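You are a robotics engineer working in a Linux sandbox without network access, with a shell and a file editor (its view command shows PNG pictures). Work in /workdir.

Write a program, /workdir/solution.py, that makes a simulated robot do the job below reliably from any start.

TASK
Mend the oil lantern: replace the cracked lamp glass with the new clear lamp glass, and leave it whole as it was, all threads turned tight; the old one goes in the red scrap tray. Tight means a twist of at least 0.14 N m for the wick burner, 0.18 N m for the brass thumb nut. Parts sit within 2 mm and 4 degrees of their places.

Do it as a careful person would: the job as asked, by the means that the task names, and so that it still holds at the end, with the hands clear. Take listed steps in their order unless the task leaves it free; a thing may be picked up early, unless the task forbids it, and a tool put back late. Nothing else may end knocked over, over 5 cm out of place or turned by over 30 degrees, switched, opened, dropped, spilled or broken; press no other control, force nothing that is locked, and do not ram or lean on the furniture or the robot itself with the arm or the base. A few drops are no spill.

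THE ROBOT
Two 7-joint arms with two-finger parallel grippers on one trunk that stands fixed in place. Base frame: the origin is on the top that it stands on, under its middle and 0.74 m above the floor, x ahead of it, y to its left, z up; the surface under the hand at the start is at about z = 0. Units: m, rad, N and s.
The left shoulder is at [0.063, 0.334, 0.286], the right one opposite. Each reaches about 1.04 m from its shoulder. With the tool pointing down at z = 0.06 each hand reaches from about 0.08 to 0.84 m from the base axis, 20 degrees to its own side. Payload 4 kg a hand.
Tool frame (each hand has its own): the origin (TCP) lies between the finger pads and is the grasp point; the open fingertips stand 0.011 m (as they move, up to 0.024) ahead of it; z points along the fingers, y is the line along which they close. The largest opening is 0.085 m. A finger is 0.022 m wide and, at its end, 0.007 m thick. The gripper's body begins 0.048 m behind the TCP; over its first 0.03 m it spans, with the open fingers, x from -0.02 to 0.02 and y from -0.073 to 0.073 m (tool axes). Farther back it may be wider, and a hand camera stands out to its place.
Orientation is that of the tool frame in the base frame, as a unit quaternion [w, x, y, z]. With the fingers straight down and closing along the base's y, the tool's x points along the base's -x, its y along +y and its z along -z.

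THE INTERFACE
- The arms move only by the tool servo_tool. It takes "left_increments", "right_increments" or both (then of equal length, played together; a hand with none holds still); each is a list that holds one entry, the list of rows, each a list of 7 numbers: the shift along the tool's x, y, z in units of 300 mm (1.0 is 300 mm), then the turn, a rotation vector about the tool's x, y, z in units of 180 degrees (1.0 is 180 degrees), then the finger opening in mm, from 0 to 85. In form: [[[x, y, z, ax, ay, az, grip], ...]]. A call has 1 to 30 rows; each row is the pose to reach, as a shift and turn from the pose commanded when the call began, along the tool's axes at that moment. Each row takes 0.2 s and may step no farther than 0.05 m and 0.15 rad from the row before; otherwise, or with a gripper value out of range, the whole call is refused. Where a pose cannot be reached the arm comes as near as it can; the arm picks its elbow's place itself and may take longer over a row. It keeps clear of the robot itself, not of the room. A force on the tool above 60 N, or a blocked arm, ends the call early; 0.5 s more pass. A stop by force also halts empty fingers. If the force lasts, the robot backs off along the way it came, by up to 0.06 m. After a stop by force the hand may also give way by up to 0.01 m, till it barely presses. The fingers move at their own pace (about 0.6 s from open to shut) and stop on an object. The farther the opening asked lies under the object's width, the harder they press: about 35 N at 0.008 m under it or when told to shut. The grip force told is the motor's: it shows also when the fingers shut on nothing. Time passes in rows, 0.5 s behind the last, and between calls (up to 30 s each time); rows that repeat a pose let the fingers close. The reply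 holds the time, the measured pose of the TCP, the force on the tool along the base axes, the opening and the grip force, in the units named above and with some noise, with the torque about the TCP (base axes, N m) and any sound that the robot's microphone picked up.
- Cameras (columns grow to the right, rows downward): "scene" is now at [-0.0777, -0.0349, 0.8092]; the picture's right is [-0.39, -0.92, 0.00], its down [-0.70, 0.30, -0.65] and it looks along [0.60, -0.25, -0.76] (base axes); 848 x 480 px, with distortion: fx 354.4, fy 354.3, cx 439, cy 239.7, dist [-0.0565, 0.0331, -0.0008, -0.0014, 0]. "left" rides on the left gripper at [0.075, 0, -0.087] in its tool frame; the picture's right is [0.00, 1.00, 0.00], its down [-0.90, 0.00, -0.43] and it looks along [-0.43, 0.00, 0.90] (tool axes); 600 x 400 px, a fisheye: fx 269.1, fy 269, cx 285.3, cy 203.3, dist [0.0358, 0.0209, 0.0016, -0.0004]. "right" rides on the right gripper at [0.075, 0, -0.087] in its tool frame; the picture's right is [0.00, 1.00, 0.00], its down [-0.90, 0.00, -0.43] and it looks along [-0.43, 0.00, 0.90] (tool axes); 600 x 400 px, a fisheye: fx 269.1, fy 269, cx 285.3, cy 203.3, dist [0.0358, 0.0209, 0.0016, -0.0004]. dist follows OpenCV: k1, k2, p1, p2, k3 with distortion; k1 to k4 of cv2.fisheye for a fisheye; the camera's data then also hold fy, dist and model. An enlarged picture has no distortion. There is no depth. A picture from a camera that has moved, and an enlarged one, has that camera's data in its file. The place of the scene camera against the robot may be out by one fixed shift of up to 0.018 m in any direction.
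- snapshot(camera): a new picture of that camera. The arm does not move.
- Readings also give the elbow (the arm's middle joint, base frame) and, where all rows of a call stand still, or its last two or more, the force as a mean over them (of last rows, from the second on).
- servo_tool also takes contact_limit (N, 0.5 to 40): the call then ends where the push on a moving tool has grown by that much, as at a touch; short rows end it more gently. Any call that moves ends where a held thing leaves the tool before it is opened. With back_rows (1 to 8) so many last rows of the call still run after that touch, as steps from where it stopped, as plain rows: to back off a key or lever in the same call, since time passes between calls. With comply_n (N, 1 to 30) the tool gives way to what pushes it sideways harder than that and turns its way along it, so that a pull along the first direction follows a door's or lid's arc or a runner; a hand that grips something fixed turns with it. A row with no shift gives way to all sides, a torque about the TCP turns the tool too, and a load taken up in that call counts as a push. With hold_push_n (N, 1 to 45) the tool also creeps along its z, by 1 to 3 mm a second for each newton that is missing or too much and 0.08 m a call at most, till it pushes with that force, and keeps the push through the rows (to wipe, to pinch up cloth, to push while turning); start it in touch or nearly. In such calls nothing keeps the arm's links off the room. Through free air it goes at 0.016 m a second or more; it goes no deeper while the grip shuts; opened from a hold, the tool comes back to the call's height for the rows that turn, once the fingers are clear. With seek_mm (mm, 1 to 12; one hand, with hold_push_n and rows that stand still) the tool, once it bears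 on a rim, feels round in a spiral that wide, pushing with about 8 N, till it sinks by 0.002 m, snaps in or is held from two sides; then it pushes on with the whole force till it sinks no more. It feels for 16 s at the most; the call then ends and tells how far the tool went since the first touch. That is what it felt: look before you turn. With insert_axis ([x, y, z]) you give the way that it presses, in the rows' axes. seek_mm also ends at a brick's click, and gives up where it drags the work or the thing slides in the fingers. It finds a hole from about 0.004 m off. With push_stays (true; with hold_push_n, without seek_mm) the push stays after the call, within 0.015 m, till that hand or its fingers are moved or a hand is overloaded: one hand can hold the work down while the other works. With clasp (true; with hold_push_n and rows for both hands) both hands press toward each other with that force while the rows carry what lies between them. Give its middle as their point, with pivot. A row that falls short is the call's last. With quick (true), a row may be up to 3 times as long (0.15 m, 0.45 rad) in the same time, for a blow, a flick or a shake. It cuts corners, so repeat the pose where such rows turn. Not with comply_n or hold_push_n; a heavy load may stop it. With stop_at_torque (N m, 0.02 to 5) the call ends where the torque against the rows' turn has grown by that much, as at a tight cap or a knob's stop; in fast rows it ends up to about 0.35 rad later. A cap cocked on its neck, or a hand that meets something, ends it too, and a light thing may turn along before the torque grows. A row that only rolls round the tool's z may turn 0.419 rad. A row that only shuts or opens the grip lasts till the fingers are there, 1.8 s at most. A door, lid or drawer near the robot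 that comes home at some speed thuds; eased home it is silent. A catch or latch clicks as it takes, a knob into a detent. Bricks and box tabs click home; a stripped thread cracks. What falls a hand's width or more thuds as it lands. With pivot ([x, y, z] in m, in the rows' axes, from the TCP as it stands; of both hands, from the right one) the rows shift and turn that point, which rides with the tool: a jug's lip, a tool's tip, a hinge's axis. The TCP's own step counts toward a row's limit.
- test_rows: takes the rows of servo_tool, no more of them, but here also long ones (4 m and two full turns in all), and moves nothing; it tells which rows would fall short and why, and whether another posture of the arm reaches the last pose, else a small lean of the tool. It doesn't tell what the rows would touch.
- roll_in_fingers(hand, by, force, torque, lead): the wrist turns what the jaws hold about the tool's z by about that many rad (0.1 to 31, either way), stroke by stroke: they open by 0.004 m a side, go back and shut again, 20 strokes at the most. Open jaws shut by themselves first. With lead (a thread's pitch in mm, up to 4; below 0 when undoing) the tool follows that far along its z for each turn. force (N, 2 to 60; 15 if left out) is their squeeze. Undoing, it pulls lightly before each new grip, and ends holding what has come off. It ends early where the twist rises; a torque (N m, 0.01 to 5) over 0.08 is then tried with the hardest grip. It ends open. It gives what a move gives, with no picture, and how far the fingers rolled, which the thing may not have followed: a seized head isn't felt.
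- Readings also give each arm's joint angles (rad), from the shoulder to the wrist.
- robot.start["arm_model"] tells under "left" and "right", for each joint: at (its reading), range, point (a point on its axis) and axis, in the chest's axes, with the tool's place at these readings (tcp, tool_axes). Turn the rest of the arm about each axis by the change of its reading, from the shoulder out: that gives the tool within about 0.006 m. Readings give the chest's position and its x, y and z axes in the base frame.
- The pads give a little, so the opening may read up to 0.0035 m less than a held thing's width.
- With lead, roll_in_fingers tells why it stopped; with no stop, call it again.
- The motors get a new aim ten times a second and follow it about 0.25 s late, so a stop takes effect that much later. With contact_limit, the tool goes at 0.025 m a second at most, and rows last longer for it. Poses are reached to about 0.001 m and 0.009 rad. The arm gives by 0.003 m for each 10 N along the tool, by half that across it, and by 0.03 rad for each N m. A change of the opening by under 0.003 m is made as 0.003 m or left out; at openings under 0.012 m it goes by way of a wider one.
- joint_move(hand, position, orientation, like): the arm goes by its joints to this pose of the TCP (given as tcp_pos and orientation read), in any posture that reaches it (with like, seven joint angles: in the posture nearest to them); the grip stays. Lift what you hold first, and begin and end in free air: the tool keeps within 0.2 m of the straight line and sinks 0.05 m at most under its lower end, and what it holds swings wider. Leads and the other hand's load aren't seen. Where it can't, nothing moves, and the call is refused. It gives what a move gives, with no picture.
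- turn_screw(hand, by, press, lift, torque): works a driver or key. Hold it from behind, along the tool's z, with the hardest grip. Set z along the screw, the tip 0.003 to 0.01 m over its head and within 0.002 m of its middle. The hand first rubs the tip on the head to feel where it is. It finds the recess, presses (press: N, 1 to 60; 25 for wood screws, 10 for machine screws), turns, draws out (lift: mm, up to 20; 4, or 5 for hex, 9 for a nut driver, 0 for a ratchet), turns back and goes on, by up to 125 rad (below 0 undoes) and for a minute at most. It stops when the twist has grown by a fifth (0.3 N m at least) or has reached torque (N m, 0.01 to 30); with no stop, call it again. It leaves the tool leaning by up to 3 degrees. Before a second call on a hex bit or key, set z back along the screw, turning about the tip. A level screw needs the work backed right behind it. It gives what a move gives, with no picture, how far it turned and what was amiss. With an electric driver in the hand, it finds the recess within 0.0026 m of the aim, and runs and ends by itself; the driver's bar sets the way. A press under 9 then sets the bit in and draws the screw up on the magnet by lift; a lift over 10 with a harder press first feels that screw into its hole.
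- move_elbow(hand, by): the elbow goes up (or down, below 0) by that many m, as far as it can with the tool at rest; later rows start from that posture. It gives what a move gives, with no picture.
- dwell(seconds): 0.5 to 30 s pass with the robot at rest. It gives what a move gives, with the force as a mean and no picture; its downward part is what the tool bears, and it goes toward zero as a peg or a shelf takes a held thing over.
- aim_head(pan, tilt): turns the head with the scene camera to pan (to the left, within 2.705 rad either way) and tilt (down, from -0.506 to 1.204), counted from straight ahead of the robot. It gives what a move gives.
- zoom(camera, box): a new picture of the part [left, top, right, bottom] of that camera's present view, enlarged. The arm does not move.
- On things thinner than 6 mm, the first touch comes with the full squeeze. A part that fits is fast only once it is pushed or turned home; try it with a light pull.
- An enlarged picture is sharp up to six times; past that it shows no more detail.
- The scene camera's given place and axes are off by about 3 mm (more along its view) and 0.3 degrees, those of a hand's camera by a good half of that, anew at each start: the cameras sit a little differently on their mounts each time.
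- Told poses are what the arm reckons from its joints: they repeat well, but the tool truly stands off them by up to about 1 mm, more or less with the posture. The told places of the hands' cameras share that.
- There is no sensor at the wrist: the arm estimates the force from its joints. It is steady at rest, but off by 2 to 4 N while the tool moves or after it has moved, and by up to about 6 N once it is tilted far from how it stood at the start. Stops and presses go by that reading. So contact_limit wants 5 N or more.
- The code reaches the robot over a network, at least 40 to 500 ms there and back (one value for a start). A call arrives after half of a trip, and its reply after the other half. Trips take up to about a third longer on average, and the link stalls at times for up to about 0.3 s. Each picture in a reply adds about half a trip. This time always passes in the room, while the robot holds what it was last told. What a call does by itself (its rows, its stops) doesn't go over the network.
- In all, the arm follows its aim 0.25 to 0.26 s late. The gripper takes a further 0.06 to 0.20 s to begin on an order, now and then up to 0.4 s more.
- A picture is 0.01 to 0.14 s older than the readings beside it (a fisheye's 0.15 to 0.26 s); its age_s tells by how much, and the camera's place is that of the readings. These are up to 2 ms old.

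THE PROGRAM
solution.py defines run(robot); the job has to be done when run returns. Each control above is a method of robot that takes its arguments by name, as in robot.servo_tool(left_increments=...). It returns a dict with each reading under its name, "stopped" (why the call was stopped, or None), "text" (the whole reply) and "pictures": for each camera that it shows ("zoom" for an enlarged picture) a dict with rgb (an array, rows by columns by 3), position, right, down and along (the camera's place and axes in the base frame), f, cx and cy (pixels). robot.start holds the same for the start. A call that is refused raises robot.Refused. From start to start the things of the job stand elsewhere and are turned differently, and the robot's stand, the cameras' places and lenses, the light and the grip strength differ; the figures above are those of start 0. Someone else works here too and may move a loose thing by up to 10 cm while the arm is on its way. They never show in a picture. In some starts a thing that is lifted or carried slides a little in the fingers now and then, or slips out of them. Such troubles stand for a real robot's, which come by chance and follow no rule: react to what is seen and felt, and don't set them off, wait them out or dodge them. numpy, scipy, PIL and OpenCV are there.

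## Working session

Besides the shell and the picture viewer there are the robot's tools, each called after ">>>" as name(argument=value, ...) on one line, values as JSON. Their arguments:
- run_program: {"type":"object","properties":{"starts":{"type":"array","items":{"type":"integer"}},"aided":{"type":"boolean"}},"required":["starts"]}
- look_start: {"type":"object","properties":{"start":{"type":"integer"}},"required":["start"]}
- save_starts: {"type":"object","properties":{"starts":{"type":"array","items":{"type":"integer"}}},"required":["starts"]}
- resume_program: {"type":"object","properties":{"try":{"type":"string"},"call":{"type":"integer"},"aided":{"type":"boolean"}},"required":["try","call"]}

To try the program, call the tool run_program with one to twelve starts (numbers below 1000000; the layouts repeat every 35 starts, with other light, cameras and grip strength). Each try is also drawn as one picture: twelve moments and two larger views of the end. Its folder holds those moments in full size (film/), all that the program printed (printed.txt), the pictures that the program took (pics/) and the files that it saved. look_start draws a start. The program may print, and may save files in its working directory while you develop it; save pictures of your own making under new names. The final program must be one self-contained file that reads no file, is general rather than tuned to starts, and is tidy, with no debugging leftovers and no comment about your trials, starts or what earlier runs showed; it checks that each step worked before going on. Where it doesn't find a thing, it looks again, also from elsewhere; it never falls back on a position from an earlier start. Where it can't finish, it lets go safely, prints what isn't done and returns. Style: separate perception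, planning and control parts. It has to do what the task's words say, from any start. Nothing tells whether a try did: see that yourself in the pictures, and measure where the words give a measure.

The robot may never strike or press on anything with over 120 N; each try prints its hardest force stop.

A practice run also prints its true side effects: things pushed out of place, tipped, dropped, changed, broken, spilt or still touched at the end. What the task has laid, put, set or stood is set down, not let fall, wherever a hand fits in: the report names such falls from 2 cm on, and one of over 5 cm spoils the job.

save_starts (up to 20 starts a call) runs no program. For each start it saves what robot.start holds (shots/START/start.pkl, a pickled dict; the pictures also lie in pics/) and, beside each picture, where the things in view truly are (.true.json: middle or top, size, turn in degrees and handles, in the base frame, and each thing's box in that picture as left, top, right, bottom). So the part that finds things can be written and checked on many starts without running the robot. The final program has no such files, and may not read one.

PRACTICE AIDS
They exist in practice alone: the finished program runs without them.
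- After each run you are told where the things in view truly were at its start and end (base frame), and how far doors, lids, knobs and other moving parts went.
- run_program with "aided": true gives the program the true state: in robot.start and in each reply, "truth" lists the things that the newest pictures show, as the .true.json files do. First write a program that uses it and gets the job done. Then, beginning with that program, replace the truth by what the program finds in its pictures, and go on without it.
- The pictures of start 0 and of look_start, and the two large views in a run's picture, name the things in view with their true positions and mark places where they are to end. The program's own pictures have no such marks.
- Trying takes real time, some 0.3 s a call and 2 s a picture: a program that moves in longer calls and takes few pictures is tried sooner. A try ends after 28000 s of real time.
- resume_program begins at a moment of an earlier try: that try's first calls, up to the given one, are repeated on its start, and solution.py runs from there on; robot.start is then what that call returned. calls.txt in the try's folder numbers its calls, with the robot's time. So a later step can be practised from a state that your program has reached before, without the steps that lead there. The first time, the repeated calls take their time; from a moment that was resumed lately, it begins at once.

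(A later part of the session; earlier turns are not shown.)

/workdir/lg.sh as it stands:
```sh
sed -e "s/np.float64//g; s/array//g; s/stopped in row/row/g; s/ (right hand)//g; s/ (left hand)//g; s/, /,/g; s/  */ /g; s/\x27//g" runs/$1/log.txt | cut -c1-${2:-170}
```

>>> run_program(starts=[6,8,9,11,17,10], aided=true)

```text
start 6: the program ran to its end; ended at 987 s after 538 calls; force stops 0; side effects: none; picture: runs/015_start6/film.png
truly, at the start (base frame, m): clear lamp glass middle [0.477, -0.174, 0.045], turned -89.0 degrees; lantern hood middle [0.559, -0.262, 0.149], turned 135.0 degrees; brass thumb nut middle [0.593, -0.296, 0.147], turned 135.0 degrees; brass thumb nut middle [0.524, -0.227, 0.147], turned 135.0 degrees; cracked lamp glass middle [0.559, -0.262, 0.081], turned 135.0 degrees; red scrap tray top [0.707, -0.382, 0.004], turned 135.0 degrees; lantern leaflet middle [0.435, -0.441, 0.133], turned 127.0 degrees; notched end panel middle [0.258, 0.039, 0.092], turned 135.0 degrees; lantern tank middle [0.559, -0.262, 0.071], turned 135.0 degrees; notched end panel middle [0.216, -0.003, 0.092], turned 135.0 degrees; clear wide panel middle [0.173, -0.046, 0.092], turned 135.0 degrees; clear wide panel middle [0.131, -0.088, 0.092], turned 135.0 degrees
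truly, at the end (base frame, m): clear lamp glass middle [0.559, -0.265, 0.081], turned -112.0 degrees; lantern hood middle [0.559, -0.265, 0.149], turned 135.0 degrees; wick burner middle [0.559, -0.264, 0.052], turned 135.0 degrees; brass thumb nut middle [0.594, -0.299, 0.147], turned 95.0 degrees; brass thumb nut middle [0.524, -0.23, 0.147], turned 138.0 degrees; cracked lamp glass middle [0.705, -0.38, 0.049], turned -158.0 degrees; red scrap tray top [0.707, -0.382, 0.004], turned 135.0 degrees; lantern leaflet middle [0.435, -0.441, 0.133], turned 127.0 degrees; lantern tank middle [0.559, -0.264, 0.071], turned 135.0 degrees; notched end panel middle [0.258, 0.039, 0.092], turned 135.0 degrees; red scrap tray middle [0.707, -0.382, 0.015], turned 135.0 degrees; notched end panel middle [0.216, -0.003, 0.092], turned 135.0 degrees
#305 Trouble: the hood did not go on
#538 Done: the lantern is mended, and the cracked glass is in the scrap tray.
wall 3519

start 8: the program ran to its end; ended at 1052 s after 517 calls; force stops 0; side effects: none; picture: runs/015_start8/film.png
truly, at the start (base frame, m): clear lamp glass middle [0.4, -0.069, 0.045], turned 16.0 degrees; lantern hood middle [0.559, -0.262, 0.149], turned 135.0 degrees; brass thumb nut middle [0.593, -0.296, 0.147], turned 135.0 degrees; brass thumb nut middle [0.524, -0.227, 0.147], turned 135.0 degrees; cracked lamp glass middle [0.559, -0.262, 0.081], turned 135.0 degrees; red scrap tray top [0.707, -0.382, 0.004], turned 135.0 degrees; lantern leaflet middle [0.46, -0.506, 0.133], turned 143.0 degrees; notched end panel middle [0.258, 0.039, 0.092], turned 135.0 degrees; lantern tank middle [0.559, -0.262, 0.071], turned 135.0 degrees; notched end panel middle [0.216, -0.003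, 0.092], turned 135.0 degrees; red scrap tray middle [0.707, -0.382, 0.015], turned 135.0 degrees; clear wide panel middle [0.173, -0.046, 0.092], turned 135.0 degrees
truly, at the end (base frame, m): clear lamp glass middle [0.558, -0.261, 0.081], turned -49.0 degrees; lantern hood middle [0.559, -0.261, 0.149], turned 134.0 degrees; wick burner middle [0.558, -0.262, 0.052], turned 134.0 degrees; brass thumb nut middle [0.591, -0.297, 0.147], turned 91.0 degrees; brass thumb nut middle [0.524, -0.226, 0.147], turned 152.0 degrees; cracked lamp glass middle [0.706, -0.379, 0.049], turned -159.0 degrees; red scrap tray top [0.707, -0.382, 0.004], turned 135.0 degrees; lantern tank middle [0.558, -0.262, 0.071], turned 134.0 degrees; lantern leaflet middle [0.46, -0.506, 0.133], turned 143.0 degrees; notched end panel middle [0.258, 0.039, 0.092], turned 135.0 degrees; red scrap tray middle [0.707, -0.382, 0.015], turned 135.0 degrees; notched end panel middle [0.216, -0.003, 0.092], turned 135.0 degrees
#138 Trouble: the right arm was stopped: stopped in row 4 (right hand): the held thing left the
#517 Done: the lantern is mended, and the cracked glass is in the scrap tray.
wall 3856

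start 9: the program ran to its end; ended at 875 s after 430 calls; force stops 0; side effects: none; picture: runs/015_start9/film.png
truly, at the start (base frame, m): clear lamp glass middle [0.506, -0.126, 0.045], turned -166.0 degrees; lantern hood middle [0.559, -0.262, 0.149], turned 135.0 degrees; brass thumb nut middle [0.593, -0.296, 0.147], turned 135.0 degrees; brass thumb nut middle [0.524, -0.227, 0.147], turned 135.0 degrees; cracked lamp glass middle [0.559, -0.262, 0.081], turned 135.0 degrees; red scrap tray top [0.707, -0.382, 0.004], turned 135.0 degrees; lantern leaflet middle [0.443, -0.497, 0.133], turned 133.0 degrees; notched end panel middle [0.258, 0.039, 0.092], turned 135.0 degrees; lantern tank middle [0.559, -0.262, 0.071], turned 135.0 degrees; notched end panel middle [0.216, -0.003, 0.092], turned 135.0 degrees; red scrap tray middle [0.707, -0.382, 0.015], turned 135.0 degrees
truly, at the end (base frame, m): clear lamp glass middle [0.559, -0.263, 0.081], turned 103.0 degrees; lantern hood middle [0.56, -0.264, 0.149], turned 135.0 degrees; wick burner middle [0.559, -0.263, 0.052], turned 135.0 degrees; brass thumb nut middle [0.594, -0.298, 0.147], turned 116.0 degrees; brass thumb nut middle [0.525, -0.228, 0.147], turned -143.0 degrees; cracked lamp glass middle [0.705, -0.381, 0.049], turned -158.0 degrees; red scrap tray top [0.707, -0.382, 0.004], turned 135.0 degrees; lantern tank middle [0.559, -0.263, 0.071], turned 135.0 degrees; lantern leaflet middle [0.443, -0.497, 0.133], turned 133.0 degrees; notched end panel middle [0.258, 0.039, 0.092], turned 135.0 degrees; red scrap tray middle [0.707, -0.382, 0.015], turned 135.0 degrees; notched end panel middle [0.216, -0.003, 0.092], turned 135.0 degrees
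#430 Done: the lantern is mended, and the cracked glass is in the scrap tray.
wall 3358

start 11: the program ran to its end; ended at 831 s after 421 calls; force stops 0; side effects: none; picture: runs/015_start11/film.png
truly, at the start (base frame, m): clear lamp glass middle [0.516, -0.167, 0.045], turned -26.0 degrees; lantern hood middle [0.594, -0.297, 0.149], turned 135.0 degrees; brass thumb nut middle [0.629, -0.332, 0.147], turned 135.0 degrees; brass thumb nut middle [0.559, -0.262, 0.147], turned 135.0 degrees; cracked lamp glass middle [0.594, -0.297, 0.081], turned 135.0 degrees; red scrap tray top [0.742, -0.417, 0.004], turned 135.0 degrees; lantern leaflet middle [0.461, -0.442, 0.133], turned 133.0 degrees; notched end panel middle [0.293, 0.004, 0.092], turned 135.0 degrees; notched end panel middle [0.251, -0.039, 0.092], turned 135.0 degrees; clear wide panel middle [0.209, -0.081, 0.092], turned 135.0 degrees; clear wide panel middle [0.166, -0.124, 0.092], turned 135.0 degrees; grooved post middle [0.162, 0.067, 0.104], turned 135.0 degrees; grooved post middle [0.117, 0.022, 0.104], turned 135.0 degrees; lantern tank middle [0.594, -0.297, 0.071], turned 135.0 degrees
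truly, at the end (base frame, m): clear lamp glass middle [0.593, -0.301, 0.081], turned -71.0 degrees; lantern hood middle [0.593, -0.301, 0.149], turned 135.0 degrees; wick burner middle [0.594, -0.301, 0.052], turned 135.0 degrees; brass thumb nut middle [0.628, -0.336, 0.147], turned 122.0 degrees; brass thumb nut middle [0.559, -0.266, 0.147], turned 121.0 degrees; cracked lamp glass middle [0.741, -0.415, 0.049], turned -157.0 degrees; red scrap tray top [0.742, -0.417, 0.004], turned 135.0 degrees; lantern leaflet middle [0.461, -0.442, 0.133], turned 133.0 degrees; lantern tank middle [0.594, -0.301, 0.071], turned 135.0 degrees; notched end panel middle [0.293, 0.004, 0.092], turned 135.0 degrees; red scrap tray middle [0.742, -0.417, 0.015], turned 135.0 degrees; notched end panel middle [0.251, -0.039, 0.092], turned 135.0 degrees
#421 Done: the lantern is mended, and the cracked glass is in the scrap tray.
wall 3268

start 17: the program ran to its end; ended at 856 s after 498 calls; force stops 0; side effects: none; picture: runs/015_start17/film.png
truly, at the start (base frame, m): clear lamp glass middle [0.617, -0.159, 0.045], turned -179.0 degrees; lantern hood middle [0.559, -0.262, 0.149], turned 135.0 degrees; brass thumb nut middle [0.593, -0.296, 0.147], turned 135.0 degrees; brass thumb nut middle [0.524, -0.227, 0.147], turned 135.0 degrees; cracked lamp glass middle [0.559, -0.262, 0.081], turned 135.0 degrees; red scrap tray top [0.707, -0.382, 0.004], turned 135.0 degrees; lantern leaflet middle [0.47, -0.501, 0.133], turned 140.0 degrees; notched end panel middle [0.258, 0.039, 0.092], turned 135.0 degrees; notched end panel middle [0.216, -0.004, 0.092], turned 135.0 degrees; lantern tank middle [0.559, -0.262, 0.071], turned 135.0 degrees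; clear wide panel middle [0.173, -0.046, 0.092], turned 135.0 degrees
truly, at the end (base frame, m): clear lamp glass middle [0.558, -0.263, 0.081], turned 133.0 degrees; lantern hood middle [0.559, -0.264, 0.149], turned 135.0 degrees; wick burner middle [0.558, -0.264, 0.052], turned 135.0 degrees; brass thumb nut middle [0.593, -0.298, 0.147], turned -100.0 degrees; brass thumb nut middle [0.524, -0.23, 0.147], turned 154.0 degrees; cracked lamp glass middle [0.718, -0.375, 0.049], turned -156.0 degrees; red scrap tray top [0.707, -0.382, 0.004], turned 135.0 degrees; lantern tank middle [0.558, -0.264, 0.071], turned 135.0 degrees; lantern leaflet middle [0.47, -0.501, 0.133], turned 140.0 degrees; notched end panel middle [0.258, 0.039, 0.092], turned 135.0 degrees; red scrap tray middle [0.707, -0.382, 0.015], turned 135.0 degrees
#227 Trouble: the right arm was stopped: stopped in row 4 (right hand): the held thing left the
#498 Done: the lantern is mended, and the cracked glass is in the scrap tray.
wall 3485

start 10: the program ran to its end; ended at 953 s after 476 calls; force stops 0; side effects: none; picture: runs/015_start10/film.png
truly, at the start (base frame, m): clear lamp glass middle [0.49, -0.121, 0.045], turned 91.0 degrees; lantern hood middle [0.559, -0.262, 0.149], turned 135.0 degrees; brass thumb nut middle [0.593, -0.296, 0.147], turned 135.0 degrees; brass thumb nut middle [0.524, -0.227, 0.147], turned 135.0 degrees; cracked lamp glass middle [0.559, -0.262, 0.081], turned 135.0 degrees; red scrap tray top [0.707, -0.382, 0.004], turned 135.0 degrees; lantern leaflet middle [0.422, -0.46, 0.133], turned 149.0 degrees; notched end panel middle [0.258, 0.039, 0.092], turned 135.0 degrees; notched end panel middle [0.216, -0.004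, 0.092], turned 135.0 degrees; clear wide panel middle [0.173, -0.046, 0.092], turned 135.0 degrees; lantern tank middle [0.559, -0.262, 0.071], turned 135.0 degrees; clear wide panel middle [0.131, -0.088, 0.092], turned 135.0 degrees; grooved post middle [0.127, 0.103, 0.104], turned 135.0 degrees
truly, at the end (base frame, m): clear lamp glass middle [0.56, -0.263, 0.081], turned 4.0 degrees; lantern hood middle [0.56, -0.264, 0.149], turned 135.0 degrees; wick burner middle [0.56, -0.264, 0.052], turned 136.0 degrees; brass thumb nut middle [0.595, -0.298, 0.147], turned 72.0 degrees; brass thumb nut middle [0.525, -0.229, 0.147], turned 112.0 degrees; cracked lamp glass middle [0.735, -0.373, 0.049], turned -154.0 degrees; red scrap tray top [0.707, -0.382, 0.004], turned 135.0 degrees; lantern leaflet middle [0.422, -0.46, 0.133], turned 149.0 degrees; lantern tank middle [0.56, -0.264, 0.071], turned 136.0 degrees; notched end panel middle [0.258, 0.039, 0.092], turned 135.0 degrees; red scrap tray middle [0.707, -0.382, 0.015], turned 135.0 degrees; notched end panel middle [0.216, -0.004, 0.092], turned 135.0 degrees
#173 Trouble: the clear glass is not where it was
#476 Done: the lantern is mended, and the cracked glass is in the scrap tray.
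wall 3653
```

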